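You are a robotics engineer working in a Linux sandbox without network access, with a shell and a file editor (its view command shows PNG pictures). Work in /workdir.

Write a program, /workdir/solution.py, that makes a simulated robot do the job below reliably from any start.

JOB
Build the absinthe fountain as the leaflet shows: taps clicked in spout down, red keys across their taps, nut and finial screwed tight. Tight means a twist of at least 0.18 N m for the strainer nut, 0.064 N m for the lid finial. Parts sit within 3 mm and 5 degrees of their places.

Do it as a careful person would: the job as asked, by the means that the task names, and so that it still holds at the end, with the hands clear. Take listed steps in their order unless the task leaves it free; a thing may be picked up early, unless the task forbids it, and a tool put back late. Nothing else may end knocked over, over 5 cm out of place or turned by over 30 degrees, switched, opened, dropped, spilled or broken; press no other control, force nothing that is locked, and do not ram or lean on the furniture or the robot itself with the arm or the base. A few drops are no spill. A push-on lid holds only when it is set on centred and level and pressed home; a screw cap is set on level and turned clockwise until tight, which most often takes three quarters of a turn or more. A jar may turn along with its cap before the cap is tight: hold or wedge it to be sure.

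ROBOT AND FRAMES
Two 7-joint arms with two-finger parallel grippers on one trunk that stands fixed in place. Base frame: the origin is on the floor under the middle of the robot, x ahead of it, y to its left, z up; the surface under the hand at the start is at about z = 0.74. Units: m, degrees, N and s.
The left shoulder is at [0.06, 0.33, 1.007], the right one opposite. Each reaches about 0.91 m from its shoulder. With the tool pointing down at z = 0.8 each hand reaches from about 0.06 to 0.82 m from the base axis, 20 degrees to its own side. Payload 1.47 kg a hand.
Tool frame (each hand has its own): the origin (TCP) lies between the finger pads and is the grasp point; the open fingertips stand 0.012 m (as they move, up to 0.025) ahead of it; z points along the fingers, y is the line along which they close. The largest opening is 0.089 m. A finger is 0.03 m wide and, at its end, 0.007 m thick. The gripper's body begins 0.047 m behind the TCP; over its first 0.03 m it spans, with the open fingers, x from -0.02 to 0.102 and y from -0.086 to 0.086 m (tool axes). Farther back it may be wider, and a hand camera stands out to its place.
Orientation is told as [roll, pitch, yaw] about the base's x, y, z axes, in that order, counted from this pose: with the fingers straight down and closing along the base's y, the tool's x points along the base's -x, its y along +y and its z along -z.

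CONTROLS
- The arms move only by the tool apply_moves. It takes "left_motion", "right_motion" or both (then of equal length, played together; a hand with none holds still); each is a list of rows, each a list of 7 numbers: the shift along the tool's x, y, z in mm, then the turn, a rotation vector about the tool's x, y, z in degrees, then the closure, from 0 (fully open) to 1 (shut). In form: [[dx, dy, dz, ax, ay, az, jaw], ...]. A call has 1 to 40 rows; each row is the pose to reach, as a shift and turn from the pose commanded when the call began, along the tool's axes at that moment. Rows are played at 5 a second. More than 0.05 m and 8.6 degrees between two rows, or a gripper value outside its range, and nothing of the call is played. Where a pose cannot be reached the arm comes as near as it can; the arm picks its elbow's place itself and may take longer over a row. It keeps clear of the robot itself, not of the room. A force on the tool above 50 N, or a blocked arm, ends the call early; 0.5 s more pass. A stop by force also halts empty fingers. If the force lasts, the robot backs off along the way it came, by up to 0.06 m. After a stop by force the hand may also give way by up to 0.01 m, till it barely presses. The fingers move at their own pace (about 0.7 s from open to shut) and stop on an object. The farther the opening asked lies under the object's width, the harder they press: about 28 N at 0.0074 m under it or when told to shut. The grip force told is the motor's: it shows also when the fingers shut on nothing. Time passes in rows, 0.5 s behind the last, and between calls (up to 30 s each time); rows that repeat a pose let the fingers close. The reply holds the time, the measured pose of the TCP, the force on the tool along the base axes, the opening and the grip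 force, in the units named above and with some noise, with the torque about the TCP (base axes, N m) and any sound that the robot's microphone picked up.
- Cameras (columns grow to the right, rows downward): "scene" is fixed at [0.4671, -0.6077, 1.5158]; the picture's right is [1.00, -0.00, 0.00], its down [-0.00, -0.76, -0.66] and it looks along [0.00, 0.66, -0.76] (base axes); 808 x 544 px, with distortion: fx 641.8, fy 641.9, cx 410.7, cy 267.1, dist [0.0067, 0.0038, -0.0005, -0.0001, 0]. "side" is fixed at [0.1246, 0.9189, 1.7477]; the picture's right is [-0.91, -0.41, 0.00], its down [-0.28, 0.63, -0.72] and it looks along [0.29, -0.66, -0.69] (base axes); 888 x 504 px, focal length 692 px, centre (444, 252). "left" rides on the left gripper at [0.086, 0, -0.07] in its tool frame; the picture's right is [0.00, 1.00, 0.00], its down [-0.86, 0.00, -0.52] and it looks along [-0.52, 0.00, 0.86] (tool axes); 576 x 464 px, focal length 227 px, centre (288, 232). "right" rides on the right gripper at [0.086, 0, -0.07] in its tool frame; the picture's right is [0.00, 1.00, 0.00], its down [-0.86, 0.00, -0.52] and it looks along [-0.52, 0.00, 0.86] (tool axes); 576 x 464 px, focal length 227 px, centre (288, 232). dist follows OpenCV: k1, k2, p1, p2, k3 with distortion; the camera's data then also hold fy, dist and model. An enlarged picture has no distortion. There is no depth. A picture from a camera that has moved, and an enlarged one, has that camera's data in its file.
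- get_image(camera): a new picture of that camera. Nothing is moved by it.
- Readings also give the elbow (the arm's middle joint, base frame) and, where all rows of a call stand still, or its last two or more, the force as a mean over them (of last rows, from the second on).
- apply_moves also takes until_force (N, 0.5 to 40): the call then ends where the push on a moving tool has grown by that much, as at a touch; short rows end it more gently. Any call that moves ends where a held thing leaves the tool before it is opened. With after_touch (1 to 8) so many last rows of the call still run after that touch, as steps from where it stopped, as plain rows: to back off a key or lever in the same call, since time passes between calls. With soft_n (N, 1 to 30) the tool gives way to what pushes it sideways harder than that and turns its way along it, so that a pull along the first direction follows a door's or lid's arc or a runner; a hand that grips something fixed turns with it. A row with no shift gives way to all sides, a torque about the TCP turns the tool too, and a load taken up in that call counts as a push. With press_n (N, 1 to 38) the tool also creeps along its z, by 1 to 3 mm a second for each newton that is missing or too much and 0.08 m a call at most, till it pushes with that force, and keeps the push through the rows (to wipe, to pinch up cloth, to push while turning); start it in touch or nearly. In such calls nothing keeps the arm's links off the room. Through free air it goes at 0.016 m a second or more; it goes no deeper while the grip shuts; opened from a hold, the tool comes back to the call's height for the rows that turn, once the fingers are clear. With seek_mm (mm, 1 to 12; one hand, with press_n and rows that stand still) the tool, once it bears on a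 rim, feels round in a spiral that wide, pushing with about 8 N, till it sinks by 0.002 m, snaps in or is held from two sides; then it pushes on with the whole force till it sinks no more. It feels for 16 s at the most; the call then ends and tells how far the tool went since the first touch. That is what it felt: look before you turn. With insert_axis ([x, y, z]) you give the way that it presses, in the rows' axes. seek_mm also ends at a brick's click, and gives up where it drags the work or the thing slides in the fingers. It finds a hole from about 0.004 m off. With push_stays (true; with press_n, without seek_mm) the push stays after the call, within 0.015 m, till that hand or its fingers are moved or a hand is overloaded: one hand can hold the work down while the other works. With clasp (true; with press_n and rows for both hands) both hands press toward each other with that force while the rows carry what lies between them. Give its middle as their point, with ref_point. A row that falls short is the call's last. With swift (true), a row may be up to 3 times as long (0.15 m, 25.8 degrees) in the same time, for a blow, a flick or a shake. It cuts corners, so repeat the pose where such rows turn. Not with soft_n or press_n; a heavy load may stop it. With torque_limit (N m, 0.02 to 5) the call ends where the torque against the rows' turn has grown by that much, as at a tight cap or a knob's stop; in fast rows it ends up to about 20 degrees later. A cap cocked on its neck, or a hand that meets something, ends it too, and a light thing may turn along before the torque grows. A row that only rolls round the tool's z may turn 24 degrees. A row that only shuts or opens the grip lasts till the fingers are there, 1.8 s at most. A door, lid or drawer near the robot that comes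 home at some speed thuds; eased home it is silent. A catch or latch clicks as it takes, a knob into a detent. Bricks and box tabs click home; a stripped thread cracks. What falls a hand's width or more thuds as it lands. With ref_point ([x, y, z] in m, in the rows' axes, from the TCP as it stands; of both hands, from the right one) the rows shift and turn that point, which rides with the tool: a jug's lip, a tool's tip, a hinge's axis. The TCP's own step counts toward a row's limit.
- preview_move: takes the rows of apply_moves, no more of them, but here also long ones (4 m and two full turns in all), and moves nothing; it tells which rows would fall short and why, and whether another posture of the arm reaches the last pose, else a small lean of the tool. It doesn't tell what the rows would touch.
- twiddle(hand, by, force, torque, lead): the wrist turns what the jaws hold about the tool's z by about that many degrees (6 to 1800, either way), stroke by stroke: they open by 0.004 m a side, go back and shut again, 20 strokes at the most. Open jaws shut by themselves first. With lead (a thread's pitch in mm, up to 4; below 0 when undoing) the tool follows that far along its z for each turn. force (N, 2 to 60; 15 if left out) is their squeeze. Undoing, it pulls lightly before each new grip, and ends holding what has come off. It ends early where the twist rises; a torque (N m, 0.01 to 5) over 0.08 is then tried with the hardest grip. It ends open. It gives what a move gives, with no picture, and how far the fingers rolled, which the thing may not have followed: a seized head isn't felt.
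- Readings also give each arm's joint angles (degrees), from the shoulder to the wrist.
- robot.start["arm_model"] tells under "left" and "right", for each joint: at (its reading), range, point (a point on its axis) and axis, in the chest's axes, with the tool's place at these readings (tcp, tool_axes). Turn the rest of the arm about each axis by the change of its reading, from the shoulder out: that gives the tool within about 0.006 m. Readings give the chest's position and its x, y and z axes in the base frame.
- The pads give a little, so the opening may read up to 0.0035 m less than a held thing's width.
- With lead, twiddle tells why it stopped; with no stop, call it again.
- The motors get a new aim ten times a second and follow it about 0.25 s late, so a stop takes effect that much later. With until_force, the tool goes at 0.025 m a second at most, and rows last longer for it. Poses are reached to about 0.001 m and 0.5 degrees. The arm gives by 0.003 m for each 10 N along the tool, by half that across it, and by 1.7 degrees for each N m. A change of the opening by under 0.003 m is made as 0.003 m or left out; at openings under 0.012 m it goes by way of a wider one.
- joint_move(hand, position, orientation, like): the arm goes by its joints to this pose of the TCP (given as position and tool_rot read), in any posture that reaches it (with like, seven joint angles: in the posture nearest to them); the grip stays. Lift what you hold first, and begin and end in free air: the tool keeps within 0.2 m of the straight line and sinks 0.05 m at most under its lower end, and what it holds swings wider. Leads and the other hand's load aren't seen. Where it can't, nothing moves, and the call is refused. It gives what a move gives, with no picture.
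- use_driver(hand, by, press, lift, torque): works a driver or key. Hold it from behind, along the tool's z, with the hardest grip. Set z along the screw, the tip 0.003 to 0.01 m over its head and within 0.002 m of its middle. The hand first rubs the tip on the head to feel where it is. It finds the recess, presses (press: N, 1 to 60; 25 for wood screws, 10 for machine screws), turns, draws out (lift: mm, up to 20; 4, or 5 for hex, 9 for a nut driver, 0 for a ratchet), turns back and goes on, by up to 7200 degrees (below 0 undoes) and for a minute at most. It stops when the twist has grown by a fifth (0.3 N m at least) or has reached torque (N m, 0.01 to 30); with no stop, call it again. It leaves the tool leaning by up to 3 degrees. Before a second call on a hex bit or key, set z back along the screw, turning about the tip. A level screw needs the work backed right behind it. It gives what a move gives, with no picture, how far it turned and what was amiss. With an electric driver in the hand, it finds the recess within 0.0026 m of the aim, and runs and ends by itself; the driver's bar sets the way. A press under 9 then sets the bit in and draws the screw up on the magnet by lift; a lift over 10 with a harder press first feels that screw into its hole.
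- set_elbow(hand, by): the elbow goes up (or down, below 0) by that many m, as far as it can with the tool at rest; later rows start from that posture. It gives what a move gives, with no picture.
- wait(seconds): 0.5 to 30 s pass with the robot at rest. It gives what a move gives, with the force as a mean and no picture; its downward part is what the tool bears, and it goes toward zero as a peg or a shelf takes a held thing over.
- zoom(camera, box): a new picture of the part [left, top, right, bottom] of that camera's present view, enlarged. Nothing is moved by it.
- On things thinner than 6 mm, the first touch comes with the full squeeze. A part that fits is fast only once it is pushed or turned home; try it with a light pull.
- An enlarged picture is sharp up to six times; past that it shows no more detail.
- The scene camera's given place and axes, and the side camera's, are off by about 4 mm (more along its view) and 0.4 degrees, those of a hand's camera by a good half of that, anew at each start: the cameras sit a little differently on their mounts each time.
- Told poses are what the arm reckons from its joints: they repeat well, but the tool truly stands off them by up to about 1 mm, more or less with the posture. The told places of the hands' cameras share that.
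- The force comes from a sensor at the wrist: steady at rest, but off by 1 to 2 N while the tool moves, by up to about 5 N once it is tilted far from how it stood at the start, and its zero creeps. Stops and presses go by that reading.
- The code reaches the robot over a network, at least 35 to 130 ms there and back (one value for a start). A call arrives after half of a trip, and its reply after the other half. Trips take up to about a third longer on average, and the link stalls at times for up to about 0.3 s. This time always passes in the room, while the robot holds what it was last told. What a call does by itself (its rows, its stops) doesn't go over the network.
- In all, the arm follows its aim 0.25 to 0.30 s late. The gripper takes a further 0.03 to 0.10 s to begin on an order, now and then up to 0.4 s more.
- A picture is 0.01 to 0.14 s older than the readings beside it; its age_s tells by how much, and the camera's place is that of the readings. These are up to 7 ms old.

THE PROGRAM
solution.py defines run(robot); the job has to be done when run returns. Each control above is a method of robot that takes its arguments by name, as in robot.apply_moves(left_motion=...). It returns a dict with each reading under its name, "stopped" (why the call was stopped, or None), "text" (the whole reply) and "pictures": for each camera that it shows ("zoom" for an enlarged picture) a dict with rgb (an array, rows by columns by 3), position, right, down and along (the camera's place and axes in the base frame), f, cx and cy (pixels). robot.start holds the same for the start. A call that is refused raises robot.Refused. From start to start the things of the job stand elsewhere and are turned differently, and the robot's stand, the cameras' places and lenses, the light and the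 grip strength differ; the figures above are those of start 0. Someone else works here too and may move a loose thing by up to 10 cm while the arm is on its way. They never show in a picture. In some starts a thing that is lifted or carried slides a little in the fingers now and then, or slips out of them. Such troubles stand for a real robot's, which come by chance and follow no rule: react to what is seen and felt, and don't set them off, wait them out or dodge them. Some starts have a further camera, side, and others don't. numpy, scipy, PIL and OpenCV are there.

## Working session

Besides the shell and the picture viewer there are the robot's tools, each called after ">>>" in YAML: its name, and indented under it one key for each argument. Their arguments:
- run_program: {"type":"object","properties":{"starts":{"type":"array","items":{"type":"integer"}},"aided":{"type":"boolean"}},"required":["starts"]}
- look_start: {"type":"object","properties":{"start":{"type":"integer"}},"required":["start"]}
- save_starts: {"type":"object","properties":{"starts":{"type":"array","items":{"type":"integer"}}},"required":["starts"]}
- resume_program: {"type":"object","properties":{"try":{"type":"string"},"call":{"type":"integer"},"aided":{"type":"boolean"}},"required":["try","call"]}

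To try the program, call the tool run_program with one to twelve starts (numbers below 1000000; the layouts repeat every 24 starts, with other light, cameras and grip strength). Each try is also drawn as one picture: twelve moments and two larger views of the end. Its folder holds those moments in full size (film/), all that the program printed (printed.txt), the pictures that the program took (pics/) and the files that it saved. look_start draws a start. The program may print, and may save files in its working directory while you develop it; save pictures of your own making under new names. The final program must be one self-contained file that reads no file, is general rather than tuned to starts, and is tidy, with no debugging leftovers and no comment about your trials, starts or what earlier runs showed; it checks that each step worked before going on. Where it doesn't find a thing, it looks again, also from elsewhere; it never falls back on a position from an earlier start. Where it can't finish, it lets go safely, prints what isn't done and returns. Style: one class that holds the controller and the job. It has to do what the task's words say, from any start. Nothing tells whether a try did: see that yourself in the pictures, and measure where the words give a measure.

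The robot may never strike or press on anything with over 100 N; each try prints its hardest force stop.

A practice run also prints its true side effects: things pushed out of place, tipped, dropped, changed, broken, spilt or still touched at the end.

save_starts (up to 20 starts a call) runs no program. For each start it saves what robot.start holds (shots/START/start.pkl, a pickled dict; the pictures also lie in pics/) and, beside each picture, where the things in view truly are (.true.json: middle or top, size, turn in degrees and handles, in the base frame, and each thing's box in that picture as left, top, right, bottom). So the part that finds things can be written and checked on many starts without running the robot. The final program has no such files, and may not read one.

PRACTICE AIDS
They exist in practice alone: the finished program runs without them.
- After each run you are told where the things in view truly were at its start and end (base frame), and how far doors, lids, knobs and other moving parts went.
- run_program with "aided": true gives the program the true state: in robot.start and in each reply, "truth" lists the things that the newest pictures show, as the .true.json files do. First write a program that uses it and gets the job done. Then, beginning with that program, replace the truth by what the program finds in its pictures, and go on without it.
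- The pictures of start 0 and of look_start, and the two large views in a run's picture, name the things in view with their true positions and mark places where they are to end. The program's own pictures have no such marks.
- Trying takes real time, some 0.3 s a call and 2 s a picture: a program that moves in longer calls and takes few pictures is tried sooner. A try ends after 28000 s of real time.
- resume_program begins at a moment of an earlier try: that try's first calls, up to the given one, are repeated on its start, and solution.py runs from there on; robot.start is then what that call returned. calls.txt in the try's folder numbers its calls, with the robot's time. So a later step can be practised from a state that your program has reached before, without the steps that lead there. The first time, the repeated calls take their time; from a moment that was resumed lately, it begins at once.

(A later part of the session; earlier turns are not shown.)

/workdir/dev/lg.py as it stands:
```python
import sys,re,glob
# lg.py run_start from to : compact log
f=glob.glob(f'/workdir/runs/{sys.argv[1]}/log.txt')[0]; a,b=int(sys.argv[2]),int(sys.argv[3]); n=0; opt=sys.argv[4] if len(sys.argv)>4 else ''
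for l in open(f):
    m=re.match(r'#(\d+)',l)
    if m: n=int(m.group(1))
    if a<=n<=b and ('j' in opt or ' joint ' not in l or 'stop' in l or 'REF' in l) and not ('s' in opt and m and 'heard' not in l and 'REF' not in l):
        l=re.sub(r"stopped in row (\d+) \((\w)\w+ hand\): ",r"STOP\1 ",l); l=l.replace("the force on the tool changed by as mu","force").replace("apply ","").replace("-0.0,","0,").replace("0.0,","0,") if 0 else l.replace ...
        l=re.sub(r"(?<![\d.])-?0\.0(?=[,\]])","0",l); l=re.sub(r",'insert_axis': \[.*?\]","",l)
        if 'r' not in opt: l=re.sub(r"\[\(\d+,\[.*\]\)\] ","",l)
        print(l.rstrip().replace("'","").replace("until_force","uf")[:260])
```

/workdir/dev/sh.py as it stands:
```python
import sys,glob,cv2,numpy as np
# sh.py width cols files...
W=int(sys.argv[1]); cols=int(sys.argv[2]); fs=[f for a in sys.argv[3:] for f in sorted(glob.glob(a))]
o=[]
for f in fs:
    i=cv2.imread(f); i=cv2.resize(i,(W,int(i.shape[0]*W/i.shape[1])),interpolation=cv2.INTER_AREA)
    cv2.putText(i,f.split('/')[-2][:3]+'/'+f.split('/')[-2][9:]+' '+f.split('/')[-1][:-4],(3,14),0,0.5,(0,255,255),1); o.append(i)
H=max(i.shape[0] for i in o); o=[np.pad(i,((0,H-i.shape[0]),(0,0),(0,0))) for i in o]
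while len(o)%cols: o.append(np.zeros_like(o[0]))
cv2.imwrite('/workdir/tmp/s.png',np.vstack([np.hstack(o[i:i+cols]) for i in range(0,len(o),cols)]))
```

>>> run_program:
  starts: [1,6,8,11]

```text
start 1: the program ran to its end; ended at 3168 s after 1866 calls; force stops 0; side effects: none; picture: runs/043_start1/film.png
truly, at the start (base frame, m): stem sleeve middle [0.758, -0.152, 0.79], turned -146.0 degrees; tap hub middle [0.515, -0.19, 0.755], turned 87.0 degrees; tap key middle [0.365, -0.269, 0.756], turned -74.0 degrees; tap key middle [0.474, -0.392, 0.756], turned -118.0 degrees; tap key middle [0.525, -0.257, 0.756], turned 75.0 degrees; tap key middle [0.661, -0.167, 0.756], turned -70.0 degrees; bowl seal middle [0.572, -0.321, 0.744], turned 132.0 degrees; fountain bowl middle [0.625, 0.091, 0.782], turned 80.0 degrees; fountain lid middle [0.631, 0.269, 0.765], turned 161.0 degrees; drip tap middle [0.418, 0.15, 0.761], turned -89.0 degrees; drip tap middle [0.419, 0.098, 0.761], turned -89.0 degrees; drip tap middle [0.419, 0.046, 0.761], turned -89.0 degrees; drip tap middle [0.42, -0.006, 0.761], turned -89.0 degrees; strainer nut middle [0.768, -0.081, 0.752], turned 64.0 degrees; lid finial middle [0.684, -0.259, 0.751], turned -122.0 degrees; tap holder middle [0.425, 0.072, 0.748], turned -89.0 degrees
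truly, at the end (base frame, m): stem sleeve middle [0.621, -0.061, 0.83], turned -142.0 degrees; tap hub middle [0.621, -0.062, 0.895], turned 78.0 degrees; tap key middle [0.691, -0.076, 0.906], turned 68.0 degrees; tap key middle [0.551, -0.047, 0.906], turned 84.0 degrees; tap key middle [0.606, -0.131, 0.906], turned -179.0 degrees; bowl seal middle [0.621, -0.061, 0.914], turned 4.0 degrees; fountain bowl middle [0.621, -0.061, 0.961], turned 52.0 degrees; fountain lid middle [0.631, 0.269, 0.765], turned 161.0 degrees; drip tap middle [0.633, -0.003, 0.889], turned 168.0 degrees; drip tap middle [0.679, -0.074, 0.889], turned 78.0 degrees; drip tap middle [0.562, -0.05, 0.889], turned -102.0 degrees; drip tap middle [0.609, -0.12, 0.889], turned -12.0 degrees; strainer nut middle [0.621, -0.062, 0.957], turned -76.0 degrees; lid finial middle [0.684, -0.259, 0.751], turned -122.0 degrees; fountain foot middle [0.621, -0.062, 0.837], turned -97.0 degrees; carrying post middle [0.42, 0.385, 0.825], turned 90.0 degrees
213 s: the sleeve has slid in the fingers
470 s: the sleeve is in place
569 s: the hub is in place
717 s: the tap is in place
762 s: joint_move was refused: it found no way there; nothing moved
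862 s: the tap is in place
1076 s: the tap is in place
1204 s: the tap is in place
1276 s: the key is in place
1346 s: the key is in place
1426 s: the key is in place
1498 s: the key sits 0.2 mm and 4.8 degrees out of its place
1682 s: the key is in place
1753 s: the seal is in place
1854 s: the bowl is in place
2448 s: the nut doesn't get tight
2804 s: the nut doesn't get tight
3164 s: the nut doesn't get tight
calls 1866 real 5076 cpu 935

start 6: the program ran to its end; ended at 2419 s after 1336 calls; force stops 0; side effects: none; picture: runs/043_start6/film.png
truly, at the start (base frame, m): stem sleeve middle [0.59, -0.311, 0.79], turned 42.0 degrees; tap hub middle [0.655, 0.103, 0.755], turned 155.0 degrees; tap key middle [0.787, -0.214, 0.756], turned -76.0 degrees; tap key middle [0.808, -0.323, 0.756], turned 28.0 degrees; tap key middle [0.526, -0.314, 0.762], turned 166.0 degrees; tap key middle [0.847, -0.221, 0.756], turned -85.0 degrees; bowl seal middle [0.605, -0.133, 0.744], turned 141.0 degrees; fountain bowl middle [0.813, 0.167, 0.782], turned -122.0 degrees; fountain lid middle [0.65, 0.278, 0.765], turned -98.0 degrees; drip tap middle [0.516, 0.16, 0.761], turned -81.0 degrees; drip tap middle [0.524, 0.108, 0.761], turned -81.0 degrees; drip tap middle [0.533, 0.057, 0.761], turned -81.0 degrees; drip tap middle [0.541, 0.006, 0.761], turned -81.0 degrees; strainer nut middle [0.678, -0.211, 0.752], turned 159.0 degrees; lid finial middle [0.68, -0.266, 0.751], turned 140.0 degrees; key holder middle [0.529, -0.233, 0.748], turned -92.0 degrees
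truly, at the end (base frame, m): stem sleeve middle [0.687, -0.066, 0.83], turned 64.0 degrees; tap hub middle [0.686, -0.066, 0.895], turned 83.0 degrees; tap key middle [0.757, -0.075, 0.906], turned -98.0 degrees; tap key middle [0.678, -0.137, 0.906], turned -160.0 degrees; tap key middle [0.615, -0.057, 0.906], turned -88.0 degrees; tap key middle [0.695, 0.005, 0.906], turned -7.0 degrees; bowl seal middle [0.686, -0.066, 0.914], turned 138.0 degrees; fountain bowl middle [0.686, -0.066, 0.961], turned -158.0 degrees; fountain lid middle [0.65, 0.278, 0.765], turned -98.0 degrees; drip tap middle [0.628, -0.059, 0.889], turned -97.0 degrees; drip tap middle [0.679, -0.125, 0.889], turned -7.0 degrees; drip tap middle [0.694, -0.007, 0.889], turned 173.0 degrees; drip tap middle [0.745, -0.073, 0.889], turned 83.0 degrees; strainer nut middle [0.686, -0.066, 0.957], turned -67.0 degrees; lid finial middle [0.68, -0.266, 0.751], turned 140.0 degrees; fountain foot middle [0.686, -0.066, 0.837], turned -92.0 degrees
250 s: the sleeve is in place
354 s: the hub is in place
478 s: the tap is in place
604 s: the tap sits 4.2 mm and 0.1 degrees out of its place
865 s: the tap is in place
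991 s: the tap is in place
1106 s: the tap is in place
1173 s: the key sits 3.7 mm and 2.3 degrees out of its place
1341 s: the key is in place
1407 s: the key is in place
1473 s: the key is in place
1534 s: the key is in place
1610 s: the seal is in place
1691 s: the bowl is in place
1766 s: joint_move was refused: it found no way there; nothing moved
1844 s: the nut isn't seen in the hand as it should be
2416 s: the nut doesn't get tight
calls 1336 real 3721 cpu 818

start 8: the program ran to its end; ended at 3583 s after 1874 calls; force stops 0; side effects: af lid is still touched; af finial is still touched; picture: runs/043_start8/film.png
truly, at the start (base frame, m): stem sleeve middle [0.637, -0.027, 0.79], turned -6.0 degrees; tap hub middle [0.635, -0.116, 0.755], turned 0.0 degrees; tap key middle [0.525, -0.083, 0.756], turned 171.0 degrees; tap key middle [0.693, -0.236, 0.756], turned -102.0 degrees; tap key middle [0.68, -0.191, 0.756], turned -71.0 degrees; tap key middle [0.496, 0.086, 0.756], turned 32.0 degrees; bowl seal middle [0.879, -0.082, 0.744], turned -26.0 degrees; fountain bowl middle [0.684, 0.292, 0.782], turned -163.0 degrees; fountain lid middle [0.546, 0.247, 0.765], turned 94.0 degrees; drip tap middle [0.414, 0.322, 0.761], turned -91.0 degrees; drip tap middle [0.413, 0.27, 0.761], turned -91.0 degrees; drip tap middle [0.412, 0.218, 0.761], turned -91.0 degrees; drip tap middle [0.411, 0.166, 0.761], turned -91.0 degrees; strainer nut middle [0.742, 0.045, 0.752], turned -99.0 degrees; lid finial middle [0.707, -0.096, 0.751], turned 118.0 degrees; tap holder middle [0.418, 0.244, 0.748], turned -91.0 degrees
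truly, at the end (base frame, m): stem sleeve middle [0.622, 0.09, 0.83], turned -24.0 degrees; tap hub middle [0.622, 0.09, 0.895], turned -17.0 degrees; tap key middle [0.779, 0.044, 0.747], turned 55.0 degrees; tap key middle [0.553, 0.111, 0.906], turned -141.0 degrees; tap key middle [0.601, 0.022, 0.906], turned 38.0 degrees; tap key middle [0.69, 0.069, 0.906], turned 86.0 degrees; bowl seal middle [0.622, 0.091, 0.914], turned -32.0 degrees; fountain bowl middle [0.622, 0.09, 0.961], turned 172.0 degrees; fountain lid middle [0.624, 0.09, 1.057], turned 89.0 degrees; drip tap middle [0.565, 0.108, 0.889], turned -107.0 degrees; drip tap middle [0.639, 0.147, 0.889], turned 163.0 degrees; drip tap middle [0.604, 0.033, 0.889], turned -17.0 degrees; drip tap middle [0.678, 0.073, 0.889], turned 73.0 degrees; strainer nut middle [0.622, 0.09, 0.957], turned 11.0 degrees; lid finial middle [0.624, 0.091, 1.094], turned -128.0 degrees; carrying post middle [0.42, 0.535, 0.825], turned 90.0 degrees
225 s: the sleeve is in place
342 s: the hub is in place
488 s: the tap is in place
617 s: the tap is in place
776 s: the tap is in place
819 s: joint_move was refused: it found no way there; nothing moved
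962 s: joint_move was refused: it found no way there; nothing moved
1212 s: the tap is in place
1289 s: the key is in place
1419 s: the key can't be lined up
1479 s: the key sits 1.1 mm and 4.8 degrees out of its place
1669 s: the key is in place
1759 s: the key sits 3.1 mm and 3.0 degrees out of its place
1945 s: the key is in place
2024 s: the key sits 5.3 mm and 0.5 degrees out of its place
2194 s: the key is in place
2322 s: the seal stops 6 mm short of its seat
2331 s: the seal is in place
2404 s: the bowl is in place
3064 s: the nut doesn't get tight
3380 s: the nut is tight at 0.226 N m
3405 s: the nut is in place
3477 s: the lid is in place
3550 s: the finial's thread doesn't take
3550 s: there is no place to set the finial down
3554 s: there is no place to set the finial down
3559 s: there is no place to set the finial down
3562 s: there is no place to set the finial down
3566 s: there is no place to set the finial down
3570 s: there is no place to set the finial down
3575 s: there is no place to set the finial down
3578 s: there is no place to set the finial down
3583 s: not done: finial
calls 1874 real 5288 cpu 1085

start 11: the program ran to its end; ended at 2160 s after 1181 calls; force stops 0; side effects: none; picture: runs/043_start11/film.png
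truly, at the start (base frame, m): stem sleeve middle [0.724, -0.057, 0.79], turned 130.0 degrees; tap hub middle [0.605, 0.018, 0.755], turned -93.0 degrees; tap key middle [0.586, -0.134, 0.756], turned -35.0 degrees; tap key middle [0.856, 0.015, 0.756], turned -76.0 degrees; tap key middle [0.638, -0.051, 0.756], turned -58.0 degrees; tap key middle [0.589, -0.091, 0.756], turned -122.0 degrees; bowl seal middle [0.59, -0.207, 0.744], turned -68.0 degrees; fountain bowl middle [0.815, 0.344, 0.782], turned 33.0 degrees; fountain lid middle [0.671, 0.283, 0.765], turned 94.0 degrees; drip tap middle [0.517, 0.28, 0.761], turned -87.0 degrees; drip tap middle [0.52, 0.228, 0.761], turned -87.0 degrees; drip tap middle [0.523, 0.176, 0.761], turned -87.0 degrees; drip tap middle [0.526, 0.124, 0.761], turned -87.0 degrees; strainer nut middle [0.795, -0.148, 0.752], turned 115.0 degrees; lid finial middle [0.685, -0.141, 0.751], turned -2.0 degrees; tap holder middle [0.527, 0.202, 0.748], turned -87.0 degrees
truly, at the end (base frame, m): stem sleeve middle [0.685, 0.088, 0.83], turned 128.0 degrees; tap hub middle [0.685, 0.089, 0.895], turned 1.0 degrees; tap key middle [0.687, 0.018, 0.906], turned 1.0 degrees; tap key middle [0.614, 0.087, 0.906], turned -86.0 degrees; tap key middle [0.684, 0.16, 0.906], turned -180.0 degrees; tap key middle [0.756, 0.09, 0.906], turned -88.0 degrees; bowl seal middle [0.685, 0.089, 0.914], turned -25.0 degrees; fountain bowl middle [0.685, 0.088, 0.961], turned 17.0 degrees; fountain lid middle [0.671, 0.283, 0.765], turned 94.0 degrees; drip tap middle [0.626, 0.087, 0.889], turned -89.0 degrees; drip tap middle [0.684, 0.148, 0.889], turned -179.0 degrees; drip tap middle [0.744, 0.09, 0.889], turned 91.0 degrees; drip tap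 middle [0.687, 0.029, 0.889], turned 1.0 degrees; strainer nut middle [0.774, -0.126, 0.752], turned 9.0 degrees; lid finial middle [0.685, -0.141, 0.751], turned -2.0 degrees; long baffle middle [0.735, -0.386, 0.774], turned -180.0 degrees
302 s: the sleeve is in place
403 s: the hub is in place
532 s: the tap is in place
653 s: the tap sits 3.3 mm and 0.3 degrees out of its place
792 s: the tap is in place
903 s: the tap is in place
1028 s: the tap is in place
1100 s: the key is in place
1168 s: the key sits 0.9 mm and 4.4 degrees out of its place
1343 s: the key is in place
1417 s: the key sits 1.5 mm and 4.5 degrees out of its place
1603 s: the key is in place
1683 s: the key is in place
1759 s: the seal is in place
1831 s: the bowl is in place
1868 s: the right hand closed to 30 mm instead of 25.6
2014 s: the right hand closed to 30 mm instead of 25.6
2157 s: the right hand closed to 30 mm instead of 25.6
calls 1181 real 2713 cpu 761
```

```bash
cd /workdir; grep -n "== " runs/043_start8/log.txt | sed -n '/step nut/,$p' | cut -c1-150 | head -24; grep "twist" runs/043_start8/log.txt | awk '{printf "%s ", $2}'; echo; grep "twist" runs/043_start1/log.txt | awk '{printf "%s ", $2}'; echo; grep "twist" runs/043_start6/log.txt | awk '{printf "%s ", $2}'; echo; grep "== turning" runs/043_*/log.txt
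```

```text
1062:== step nut at call 1195 clock 2404.2 real 3017 cpu 839
1068:== take nut at [0.737 0.01  0.75 ] w=22 right lean 32 cost 4.1 -> left lean 10 cost 0.8 RELAY
1097:== take nut at [0.48  0.048 0.901] w=25.6 held -> left lean 10 cost 0.8 
1120:== step nut at call 1258 clock 2552.6 real 3210 cpu 875
1124:== turning left lean 10 arc 70..-50 cost 4.1
1261:== #1579 3064s SETBACK the nut doesn't get tight
1264:== step nut at call 1581 clock 3067.1 real 4422 cpu 890
1293:== step nut at call 1618 clock 3143.0 real 4579 cpu 994
1298:== turning left lean 10 arc 50..-70 cost 4.2
1356:== #1773 3380s the nut is tight at 0.226 N m
1365:== #1785 3405s the nut is in place
1366:== step lid at call 1785 clock 3404.6 real 5061 cpu 1037
1371:== take lid at [0.547 0.247 0.738] w=22 left lean 10 cost 1.5 -> left lean 10 cost 0.8 
1400:== #1825 3477s the lid is in place
1401:== step finial at call 1825 clock 3477.2 real 5140 cpu 1055
1406:== take finial at [ 0.724 -0.094  0.754] w=23 right lean 20 cost 1.9 -> right lean 80 cost 1.9 
1439:== #1865 3550s SETBACK the finial's thread doesn't take
1441:== #1866 3550s SETBACK there is no place to set the finial down
1443:== #1867 3554s SETBACK there is no place to set the finial down
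1445:== #1868 3559s SETBACK there is no place to set the finial down
1447:== #1869 3562s SETBACK there is no place to set the finial down
1449:== #1870 3566s SETBACK there is no place to set the finial down
1451:== #1871 3570s SETBACK there is no place to set the finial down
1453:== #1872 3575s SETBACK there is no place to set the finial down
0.034 0.015 0.017 0.067 0.090 0.071 0.032 0.008 0.009 0.010 -0.004 0.013 0.039 0.001 0.063 0.068 0.039 0.053 0.043 0.050 0.071 0.068 0.097 0.108 0.132 0.139 0.193 0.163 0.163 0.132 0.152 0.181 0.157 0.188 0.198 0.192 -0.000 0.138 0.166 0.186 0.144 0.139 0.121 0.162 0.159 0.195 0.213 0.224 0.183 0.184 0.221 0.226 0.217 0.226 
-0.024 0.015 -0.012 -0.006 -0.002 0.001 -0.002 0.036 0.022 -0.008 0.095 0.082 0.126 0.138 0.182 0.163 0.149 0.120 0.121 0.145 0.190 0.187 0.142 0.124 0.102 0.150 0.177 0.155 0.146 0.147 0.127 0.145 0.195 0.006 0.235 0.206 0.162 0.178 0.135 0.211 0.210 0.196 0.213 0.189 0.164 0.193 0.212 0.219 0.208 0.190 0.140 0.192 0.221 0.235 0.186 0.166 0.116 0.172 0.222 0.073 0.294 0.254 0.270 0.280 0.259 0.296 0.254 0.215 0.189 0.264 0.253 0.238 0.202 0.145 0.140 0.191 0.219 0.178 0.152 0.129 0.123 0.172 0.190 0.165 0.167 
-0.036 -0.025 -0.034 0.037 0.072 0.068 0.105 0.118 0.115 0.114 0.110 0.107 0.099 0.138 0.158 0.141 0.148 0.181 0.144 0.131 0.181 0.181 0.186 0.159 0.153 0.142 0.182 0.217 
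runs/043_start1/log.txt:== turning right lean 10 arc 70..-50 cost 4.2
runs/043_start1/log.txt:== turning right lean 10 arc 30..-90 cost 4.2
runs/043_start1/log.txt:== turning right lean 20 arc 70..-50 cost 4.6
runs/043_start6/log.txt:== turning right lean 10 arc 50..-70 cost 4.9
runs/043_start8/log.txt:== turning left lean 10 arc 70..-50 cost 4.1
runs/043_start8/log.txt:== turning left lean 10 arc 50..-70 cost 4.2
```

View /workdir/runs/043_start8/film.png

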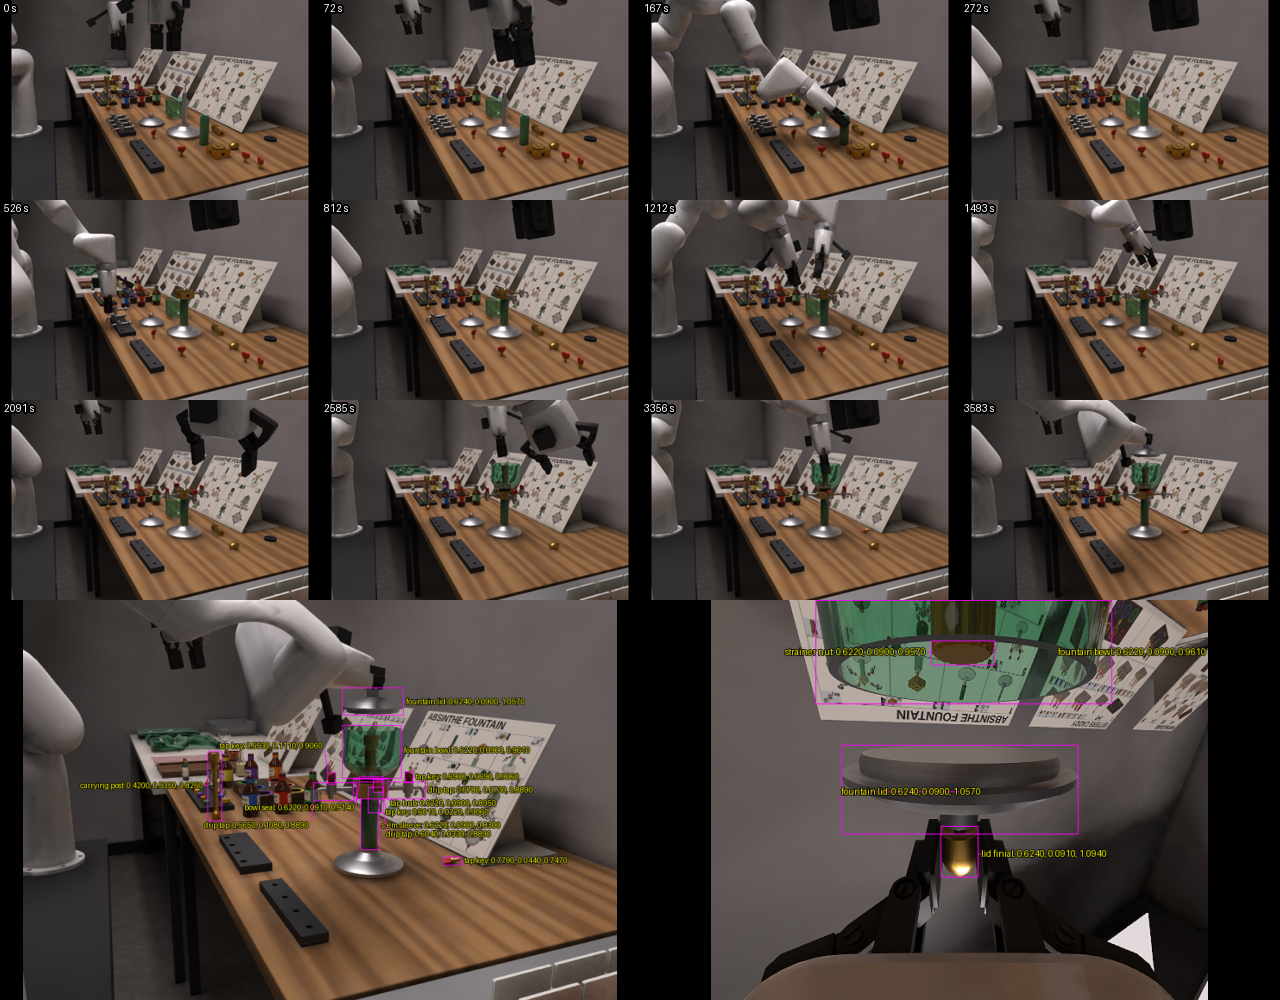

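```bash
cd /workdir && python3 dev/lg.py 043_start8 1240 1420 | cut -c1-150 | head -110
```

```text
#1241 2520.6  r p=[551.6,-11.3,962.5] r=[72.1,3.3,-59.5] F=[0.3,-0.2,0.4] M=[-0.03,0.1,0.02] w=88.8
   m1248_98_nut q=0.40/44 d=[0.2,-0.4,-0.9] r=[0,0,0] q=0.71/350 d=[-0.3,-0.1,-1.6] r=[-0.2,0.5,0.2]
#1249 2531.9  l p=[618.8,90.4,1011.3] r=[-0.6,10.6,150.0] F=[-0.2,0.2,-1.0] M=[-0.02,-0.01,0.02] w=25.9
#1250 2533.6 {uf: 4} l p=[619.6,90.1,1002.9] r=[-0.5,10.5,150.0] F=[1.7,-0.8,-0.2] M=[-0.07,0.04,0.02] w=25.9 STOP5 forcech
#1253 2541.2 {press_n: 4} l p=[619.1,88.5,1001.0] r=[-0.4,10.5,-140.5] F=[-0.5,1.5,3.3] M=[-0.03,0.09,-0.34] w=25.9
#1254 2545.5 {press_n: 4} l p=[620.6,91.2,1000.8] r=[-0.2,10.2,100.1] F=[-6.0,3.3,3.2] M=[-0.08,-0.04,0.04] w=25.9
#1255 2547.2 {uf: 4} l p=[620.5,91.3,1000.8] r=[-0.1,10.0,100.2] F=[-2.6,1.6,0.6] M=[-0.05,-0.03,0.01] w=25.9 STOP5 forcech
#1256 2548.7 {uf: 4} l p=[620.7,91.2,1000.8] r=[0,9.9,100.2] F=[-4.7,3.0,1.0] M=[-0.06,-0.01,0.02] w=25.9 STOP4 forcech
#1257 2550.3  l p=[620.4,91.3,1000.7] r=[-0.1,10.0,100.2] F=[0.1,0.3,-0.3] M=[-0.06,0.04,0.03] w=40.3
#1258 2552.6  l p=[620.9,101.3,1059.7] r=[-0.1,10.0,100.2] F=[0,0.3,-0.3] M=[-0.05,0.02,0.02] w=40.3
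== step nut at call 1258 clock 2552.6 real 3210 cpu 875
== turning left lean 10 arc 70..-50 cost 4.1
#1262 2564.7  l p=[360.6,480.1,1120.2] r=[0.1,9.9,-160.0] F=[0,0,-0.4] M=[0.02,0,0.02] w=50.4
   m1270_99_foot q=0.43/2077 d=[0,0.3,1.0] r=[0,0,-0.3] q=0.70/302 d=[0.2,0,0.6] r=[-0.2,0,0.4]
   inspect nut [-0.5 -0.3  5.9] [0.  0.3 0.8]
#1273 2588.8  l p=[610.0,95.6,1053.6] r=[-0.1,9.9,150.0] F=[-0.1,0.2,-0.2] M=[-0.03,0.01,0.03] w=50.4
#1274 2590.1  l p=[610.0,95.5,1053.7] r=[-0.1,9.9,150.0] F=[0,0.1,-0.2] M=[-0.01,0.02,0.03] w=40.3
#1275 2592.8 {uf: 6} l p=[617.5,91.6,1007.6] r=[-0.1,9.9,150.0] F=[0,0.4,-0.3] M=[-0.05,0.02,0.03] w=40.3
#1276 2594.2 {uf: 6} l p=[618.0,90.2,999.2] r=[-0.1,9.9,150.0] F=[0.3,0.2,-0.7] M=[-0.03,0.05,0.02] w=40.3
#1277 2595.6  l p=[618.3,91.0,999.3] r=[-0.1,9.9,150.0] F=[0.1,-0.2,0] M=[-0.04,0.06,0.02] w=25.6
#1278 2598.9 {swift: True} l p=[618.8,88.0,999.8] r=[0.1,10.0,-139.6] F=[0,0.4,0.1] M=[0.02,-0.03,0.03] w=25.6
#1279 2603.5 {torque_limit: 0.08} l p=[620.3,92.2,999.4] r=[0.1,10.1,100.2] F=[0.9,0.5,-0.3] M=[-0.02,0.04,0.03] w=25.6
#1280 2606.9 {swift: True} l p=[618.6,87.8,999.6] r=[0.1,10.1,-139.6] F=[0.1,0.2,1.4] M=[0.02,0.04,0.04] w=25.6
#1281 2611.6 {torque_limit: 0.08} l p=[620.0,92.2,999.3] r=[0.1,10.2,100.2] F=[0.9,0.3,2.2] M=[0.01,0.11,0.04] w=25.6
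#1282 2615.3 {swift: True} l p=[618.6,87.9,998.5] r=[0,10.1,-139.8] F=[0.6,-1.1,-0.5] M=[-0.02,0.01,0.04] w=25.9
#1283 2619.9 {torque_limit: 0.08} l p=[619.9,92.2,998.0] r=[0,10.1,100.4] F=[-0.2,0.1,-0.3] M=[-0.01,0,0.05] w=25.9
#1284 2623.6 {swift: True} l p=[618.7,87.8,998.9] r=[0.1,10.3,-139.7] F=[0.6,0,-0.2] M=[0.03,0.04,0.02] w=25.6
#1285 2629.4 {torque_limit: 0.08} l p=[620.2,91.9,997.9] r=[0,10.1,100.1] F=[0.2,0.5,-0.6] M=[-0.08,0.04,0.03] w=25.6
#1286 2633.0 {swift: True} l p=[618.9,88.3,997.8] r=[0.2,10.0,-139.6] F=[1.8,-1.7,-0.4] M=[0,0.01,0.04] w=25.6
#1287 2638.5 {torque_limit: 0.08} l p=[620.2,91.8,997.3] r=[0.2,10.0,100.2] F=[0,0.5,-0.2] M=[-0.06,0.03,0.06] w=25.6
#1288 2641.9 {swift: True} l p=[618.8,88.1,997.8] r=[0,10.1,-139.8] F=[0.9,-0.4,0.5] M=[-0.03,0.02,0.03] w=25.9
#1289 2647.0 {torque_limit: 0.08} l p=[620.2,92.2,997.3] r=[-0.1,10.1,100.2] F=[0.4,0.3,-0.1] M=[-0.03,0.07,0.02] w=25.9
#1290 2650.4 {swift: True} l p=[618.6,87.9,997.3] r=[0.1,9.9,-139.6] F=[1.4,-0.9,0.2] M=[-0.05,0.08,0.02] w=25.6
#1291 2657.5 {torque_limit: 0.08} l p=[620.1,92.3,996.9] r=[0.1,10.0,100.1] F=[0.5,0,-0.7] M=[-0.07,0.07,0.03] w=25.6
#1292 2660.9 {swift: True} l p=[618.6,87.8,995.9] r=[0.2,10.0,-139.9] F=[1.4,-1.3,-0.4] M=[0.02,0.05,0.03] w=25.6
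#1293 2666.7 {torque_limit: 0.08} l p=[620.1,92.1,995.6] r=[0.2,9.9,100.2] F=[0.6,0.2,-0.6] M=[-0.05,0.03,0] w=25.6
#1294 2670.3 {swift: True} l p=[618.5,88.0,997.2] r=[0.2,10.3,-139.6] F=[2.5,-0.8,-0.5] M=[-0.08,0.03,0.02] w=25.9
#1295 2676.6 {torque_limit: 0.08} l p=[620.0,92.2,996.5] r=[0,10.2,100.2] F=[3.9,-0.9,-0.7] M=[-0.06,0.08,0.05] w=25.9
#1296 2680.2 {swift: True} l p=[618.5,88.1,996.9] r=[0.3,10.1,-139.6] F=[2.2,-1.4,-0.6] M=[-0.02,0.03,0.01] w=25.6
#1297 2687.3 {torque_limit: 0.08} l p=[620.0,92.2,996.5] r=[0.1,10.0,100.2] F=[3.3,-0.5,-0.7] M=[-0.02,0.08,0.06] w=25.6
#1298 2690.9 {swift: True} l p=[619.1,88.4,996.9] r=[0.3,10.0,-139.8] F=[2.6,-1.3,-1.3] M=[0,0.04,0] w=25.6
#1299 2697.6 {torque_limit: 0.08} l p=[620.0,91.6,996.1] r=[0.2,10.2,100.2] F=[3.6,-2.4,-0.7] M=[0,0.12,0.05] w=25.6
#1300 2701.0 {swift: True} l p=[618.6,88.0,996.7] r=[0.2,10.3,-139.8] F=[2.8,-1.5,0.7] M=[-0.04,0.1,0.02] w=25.9
#1301 2707.3 {torque_limit: 0.08} l p=[619.9,92.0,996.1] r=[-0.1,10.3,100.0] F=[3.9,-0.8,0.7] M=[-0.09,0.13,0.06] w=25.9
#1302 2711.1 {swift: True} l p=[618.5,88.0,995.2] r=[-0.1,9.8,-139.8] F=[2.7,-1.5,-0.7] M=[-0.02,0.08,0.01] w=25.6
#1303 2717.4 {torque_limit: 0.08} l p=[619.9,92.3,994.9] r=[-0.1,9.9,100.1] F=[3.5,-1.6,-0.4] M=[0,0.11,0.06] w=25.6
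#1304 2720.8 {swift: True} l p=[618.7,88.5,995.0] r=[0.1,10.2,-140.0] F=[2.3,-1.1,-0.7] M=[-0.02,0.03,0.01] w=25.6
#1305 2728.2 {torque_limit: 0.08} l p=[620.0,92.0,994.5] r=[0,10.3,100.0] F=[3.4,-3.0,-0.3] M=[-0.03,0.09,0.06] w=25.6
#1306 2732.1 {swift: True} l p=[618.8,88.5,994.8] r=[0.2,9.9,-139.7] F=[3.2,-1.0,-0.9] M=[-0.03,0.04,0.01] w=25.9
#1307 2738.8 {torque_limit: 0.08} l p=[620.1,91.6,994.5] r=[0.2,10.0,100.5] F=[3.7,-2.0,-0.9] M=[-0.07,0.13,0.04] w=25.9
#1308 2742.5 {swift: True} l p=[618.0,87.9,995.0] r=[0.1,10.3,-139.9] F=[1.8,-1.7,-0.2] M=[-0.04,0.01,0] w=25.6
#1309 2748.3 {torque_limit: 0.08} l p=[619.9,92.6,994.4] r=[0,10.3,99.9] F=[4.1,-1.2,-0.1] M=[-0.03,0.16,0.05] w=25.6
#1310 2752.0 {swift: True} l p=[618.5,88.1,995.0] r=[0.3,10.0,-139.6] F=[3.0,-1.8,-0.7] M=[0,0.06,0.02] w=25.6
#1311 2757.8 {torque_limit: 0.08} l p=[619.5,92.2,994.6] r=[0.1,10.3,111.7] F=[1.5,-0.6,-0.6] M=[-0.01,0.1,-0.02] w=25.6 STOP17 the torque grew by the
#1312 2759.8  l p=[619.5,92.2,993.4] r=[0.1,10.3,112.1] F=[-0.2,-0.2,-0.5] M=[0.01,-0.01,0.04] w=40.3
   twist 0.034
#1319 2768.1  l p=[619.4,92.2,993.4] r=[0.1,10.3,112.1] F=[-0.2,-0.1,-0.4] M=[0,0,0.06] w=25.6
#1320 2769.0  l p=[619.7,91.4,993.5] r=[0,10.1,108.1] F=[0.4,-0.2,-0.4] M=[-0.03,0.01,0.07] w=25.3
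   twist 0.015
#1327 2779.2 {swift: True} l p=[618.2,87.7,992.6] r=[0.1,10.1,-139.4] F=[-1.3,1.0,-0.8] M=[0.07,0.07,0.05] w=25.3
#1328 2780.6 {torque_limit: 0.08} l p=[617.5,88.3,992.3] r=[0.1,10.1,-152.7] F=[-0.8,0.7,-0.6] M=[-0.01,0.08,-0.06] w=25.3 STOP3 the torque grew by th
#1329 2781.8  l p=[617.5,88.3,992.4] r=[0.1,10.2,-152.7] F=[0.2,0.2,-0.6] M=[-0.01,0.05,0.02] w=40.0
   twist 0.017
#1336 2789.8  l p=[617.5,88.3,992.4] r=[0.1,10.2,-152.7] F=[0.1,0.2,-0.5] M=[-0.01,0.05,0.02] w=25.3
#1337 2790.7  l p=[617.4,88.4,992.4] r=[0.1,10.1,-156.2] F=[-2.0,1.0,-3.4] M=[-0.01,-0.01,0.16] w=25.3
   twist 0.067
#1344 2798.3  l p=[617.9,89.1,992.7] r=[0.2,10.1,-160.3] F=[-1.2,1.4,-3.7] M=[-0.08,-0.04,0.2] w=25.6
   twist 0.090
#1351 2805.9  l p=[618.8,89.5,992.8] r=[0.1,9.9,-164.4] F=[1.2,0,-4.0] M=[-0.05,0.11,0.2] w=25.6
   twist 0.071
#1358 2813.5  l p=[618.8,89.7,993.5] r=[0.2,10.1,-168.4] F=[0.5,2.8,-2.7] M=[-0.06,-0.03,0.06] w=25.6
   twist 0.032
#1365 2823.3 {swift: True} l p=[618.4,88.4,994.7] r=[0,10.4,-139.6] F=[-1.9,1.7,-0.5] M=[0,0.06,0.04] w=25.6
#1366 2824.7 {torque_limit: 0.08} l p=[618.3,89.1,994.4] r=[0.1,10.3,-154.1] F=[-0.5,0.5,-0.8] M=[-0.03,-0.01,-0.1] w=25.6 STOP3 the torque grew by th
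#1367 2826.0  l p=[618.3,89.1,994.4] r=[0.1,10.2,-153.9] F=[-0.1,0.3,-0.7] M=[-0.03,0.01,0.01] w=40.3
   twist 0.008
#1374 2834.0  l p=[618.4,89.0,994.5] r=[0.1,10.3,-153.8] F=[-0.1,0.3,-0.7] M=[-0.03,0,0.04] w=25.6
#1375 2834.8  l p=[618.5,88.9,994.7] r=[0,10.1,-157.6] F=[-0.7,1.5,1.1] M=[-0.16,-0.2,0.1] w=25.3
   twist 0.009
#1382 2844.1 {swift: True} l p=[618.7,88.3,993.5] r=[0.1,10.0,-139.3] F=[1.0,0.6,-0.9] M=[0,0.05,0.01] w=25.6
#1383 2845.0 {torque_limit: 0.08} l p=[619.8,89.1,993.6] r=[0.4,10.4,-139.6] F=[1.5,2.7,-0.7] M=[-0.02,0.2,-0.03] w=25.6 STOP2 the torque grew by the 
#1384 2846.2  l p=[619.1,88.0,993.9] r=[0.4,10.4,-139.6] F=[0.2,0.4,-0.7] M=[-0.05,0.05,0] w=40.3
   twist 0.010
#1391 2854.3  l p=[618.9,88.3,993.9] r=[0.3,10.4,-139.6] F=[-3.0,1.3,0.1] M=[0.02,0.02,0.03] w=25.6
#1392 2855.1  l p=[618.8,88.4,993.9] r=[0.2,10.0,-143.3] F=[-0.1,2.3,-0.9] M=[0.01,-0.18,0.08] w=25.6
   twist -0.004
#1399 2864.6 {swift: True} l p=[618.4,87.8,993.9] r=[0.1,10.0,-139.8] F=[-1.1,1.3,-0.3] M=[0.04,0.08,0.03] w=25.6
#1400 2865.7 {torque_limit: 0.08} l p=[618.1,88.2,993.9] r=[0.1,10.0,-147.2] F=[0.4,0.9,-0.5] M=[0.02,0.1,-0.07] w=25.6 STOP3 the torque grew by the a
#1401 2866.9  l p=[618.1,88.1,993.9] r=[0.1,10.0,-146.7] F=[0,0,-0.6] M=[0.02,0.02,0.02] w=40.3
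   twist 0.013
#1408 2875.0  l p=[618.1,88.1,994.0] r=[0.1,10.0,-146.7] F=[0,0.1,-0.5] M=[0.01,0.02,0.01] w=25.9
#1409 2875.8  l p=[617.9,88.4,993.9] r=[0.1,10.0,-150.8] F=[0.4,-0.2,-0.3] M=[0,0.1,0.13] w=25.9
   twist 0.039
#1416 2885.1 {swift: True} l p=[618.4,87.9,993.7] r=[0.1,10.1,-139.4] F=[0.4,0.4,-1.1] M=[0.01,0.09,0.01] w=25.6
#1417 2886.0 {torque_limit: 0.08} l p=[618.4,88.0,993.7] r=[0.1,10.1,-140.1] F=[0,0.6,-0.8] M=[0.02,0.05,-0.1] w=25.6 STOP2 the torque grew by the amo
#1418 2887.2  l p=[618.4,88.0,993.6] r=[0.1,10.1,-139.8] F=[-0.1,0.2,-0.6] M=[-0.02,0.01,0] w=40.3
   twist 0.001
```

```bash
cd /workdir && python3 dev/lg.py 043_start8 1420 1580 | cut -c1-150 | grep -v "^   twist" | head -45; grep -c heard runs/043_start8/log.txt; grep -h -o "^#[0-9]* [0-9.]*\|heard.*" runs/043_start8/log.txt | grep -B1 heard | grep -v "^--" | paste - - | cut -c1-80; grep -h -o "^#[0-9]* [0-9.]*\|heard.*" runs/043_start1/log.txt | grep -B1 heard | grep -v "^--" | paste - - | cut -c1-80
```

```text
#1425 2895.3  l p=[618.4,88.0,993.7] r=[0.1,10.1,-139.9] F=[-0.1,0.1,-0.5] M=[0.02,0.01,-0.03] w=25.6
#1426 2896.1  l p=[617.5,88.6,993.7] r=[-0.1,10.2,-143.7] F=[-1.8,1.4,-0.3] M=[0.15,0.09,0.1] w=25.6
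#1433 2903.7  l p=[617.4,88.8,993.6] r=[-0.1,10.2,-147.5] F=[-3.4,2.0,-0.5] M=[-0.08,0.01,0.16] w=25.6
#1440 2911.4  l p=[617.0,88.5,994.4] r=[-0.2,10.1,-151.8] F=[-4.9,2.1,1.3] M=[-0.1,0.09,0.06] w=25.3
#1447 2919.1  l p=[617.0,88.7,994.4] r=[-0.2,10.0,-155.6] F=[-4.4,2.4,0.8] M=[0.03,0.03,0.07] w=25.3
#1454 2926.7  l p=[617.0,89.0,994.4] r=[-0.2,10.0,-159.6] F=[-5.4,2.3,0.5] M=[0.01,0,0.1] w=25.3
#1461 2934.5  l p=[616.8,89.3,994.1] r=[-0.2,10.0,-163.7] F=[-5.1,2.5,2.3] M=[0.12,0.2,0.09] w=25.3
#1468 2942.1  l p=[616.8,89.6,994.1] r=[-0.1,10.0,-167.7] F=[-3.1,2.1,0.2] M=[-0.05,0,0.12] w=25.3
#1475 2949.7  l p=[616.9,89.9,994.3] r=[-0.1,9.9,-171.6] F=[-3.7,1.6,0.1] M=[-0.06,0.03,0.13] w=25.3
#1482 2957.4  l p=[616.9,90.2,994.3] r=[-0.1,9.9,-175.5] F=[-3.5,2.0,0.3] M=[0.04,0.26,0.21] w=25.3
#1489 2965.0  l p=[616.7,90.4,994.3] r=[-0.2,9.8,-179.2] F=[-2.9,1.9,-0.3] M=[-0.03,0.05,0.27] w=25.3
#1496 2972.7  l p=[616.8,90.7,994.3] r=[-0.1,9.9,176.8] F=[-2.3,0.8,0] M=[0.12,0.23,0.33] w=25.6
#1503 2980.3  l p=[617.0,90.9,994.3] r=[-0.1,9.9,172.9] F=[-3.2,1.7,0.3] M=[-0.07,0.02,0.34] w=25.6
#1510 2988.0  l p=[618.1,91.1,994.3] r=[-0.2,9.8,168.9] F=[-1.5,2.2,-0.7] M=[-0.08,0.06,0.47] w=25.6
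#1517 2995.6  l p=[618.6,91.2,994.3] r=[-0.1,10.2,164.8] F=[0.2,2.3,-0.6] M=[-0.03,0.06,0.38] w=25.9
#1524 3003.2  l p=[618.4,91.3,994.2] r=[-0.2,10.3,160.8] F=[0.7,2.8,-0.8] M=[-0.08,0.04,0.36] w=25.9
#1531 3010.8  l p=[618.3,91.5,994.1] r=[-0.3,10.0,156.6] F=[0.9,3.3,-0.5] M=[-0.07,0.02,0.33] w=25.6
#1538 3018.4  l p=[618.6,91.6,994.3] r=[-0.1,9.9,152.8] F=[1.7,2.4,-0.7] M=[0.05,0.03,0.28] w=25.6
#1545 3026.1  l p=[618.4,91.9,994.3] r=[-0.2,9.9,149.1] F=[1.1,3.0,-0.4] M=[0.11,-0.05,0.34] w=25.3
#1552 3033.8  l p=[618.4,92.3,994.1] r=[-0.2,9.8,144.9] F=[-1.6,3.6,1.1] M=[0.2,0.01,0.41] w=25.6
#1559 3041.6  l p=[618.9,92.2,994.1] r=[-0.2,10.1,140.8] F=[1.2,3.1,-0.4] M=[-0.08,-0.02,0.39] w=25.6
#1566 3049.2  l p=[618.9,92.2,994.1] r=[-0.2,10.0,136.7] F=[1.0,3.7,-0.5] M=[-0.07,0.08,0.38] w=25.9
#1573 3056.9  l p=[619.1,92.3,994.1] r=[-0.3,10.1,132.9] F=[1.2,2.9,-0.2] M=[-0.09,0.16,0.35] w=25.9
== #1579 3064s SETBACK the nut doesnt get tight
#1580 3064.9  l p=[618.9,91.7,994.2] r=[-0.3,10.0,132.0] F=[0,0.2,-0.3] M=[-0.05,0.03,0.03] w=40.3
4
#270 471.9	heard: snap
#355 600.8	heard: snap
#451 758.8	heard: snap
#606 1181.0	heard: snap
#386 696.5	heard: snap
#461 826.4	heard: snap
#572 1059.3	heard: snap
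#648 1187.4	heard: snap
```

```bash
cd /workdir && ls runs/043_start8/m1[1-9]*.jpg | xargs -n1 basename | tr '\n' ' '; python3 dev/sh.py 1400 1 runs/043_start8/m1270_*.jpg $(ls runs/043_start8/m16[2-9]*_foot.jpg | tail -1) runs/043_start8/m1785_*.jpg
```

```text
m1104_90_seal.jpg m1155_91_foot.jpg m1165_92_bowl.jpg m1186_93_bowl.jpg m1195_94_foot.jpg m1206_95_nut.jpg m1206_96_nut.jpg m1221_97_nut.jpg m1248_98_nut.jpg m1270_99_foot.jpg m1618_00_foot.jpg m1618_01_foot.jpg m1618_02_foot.jpg m1618_03_foot.jpg m1618_04_foot.jpg m1618_05_foot.jpg m1637_06_foot.jpg m1785_07_foot.jpg m1794_08_lid.jpg m1816_09_lid.jpg m1825_10_foot.jpg m1835_11_finial.jpg m1835_12_finial.jpg m1835_13_finial.jpg m1857_14_finial.jpg 
```

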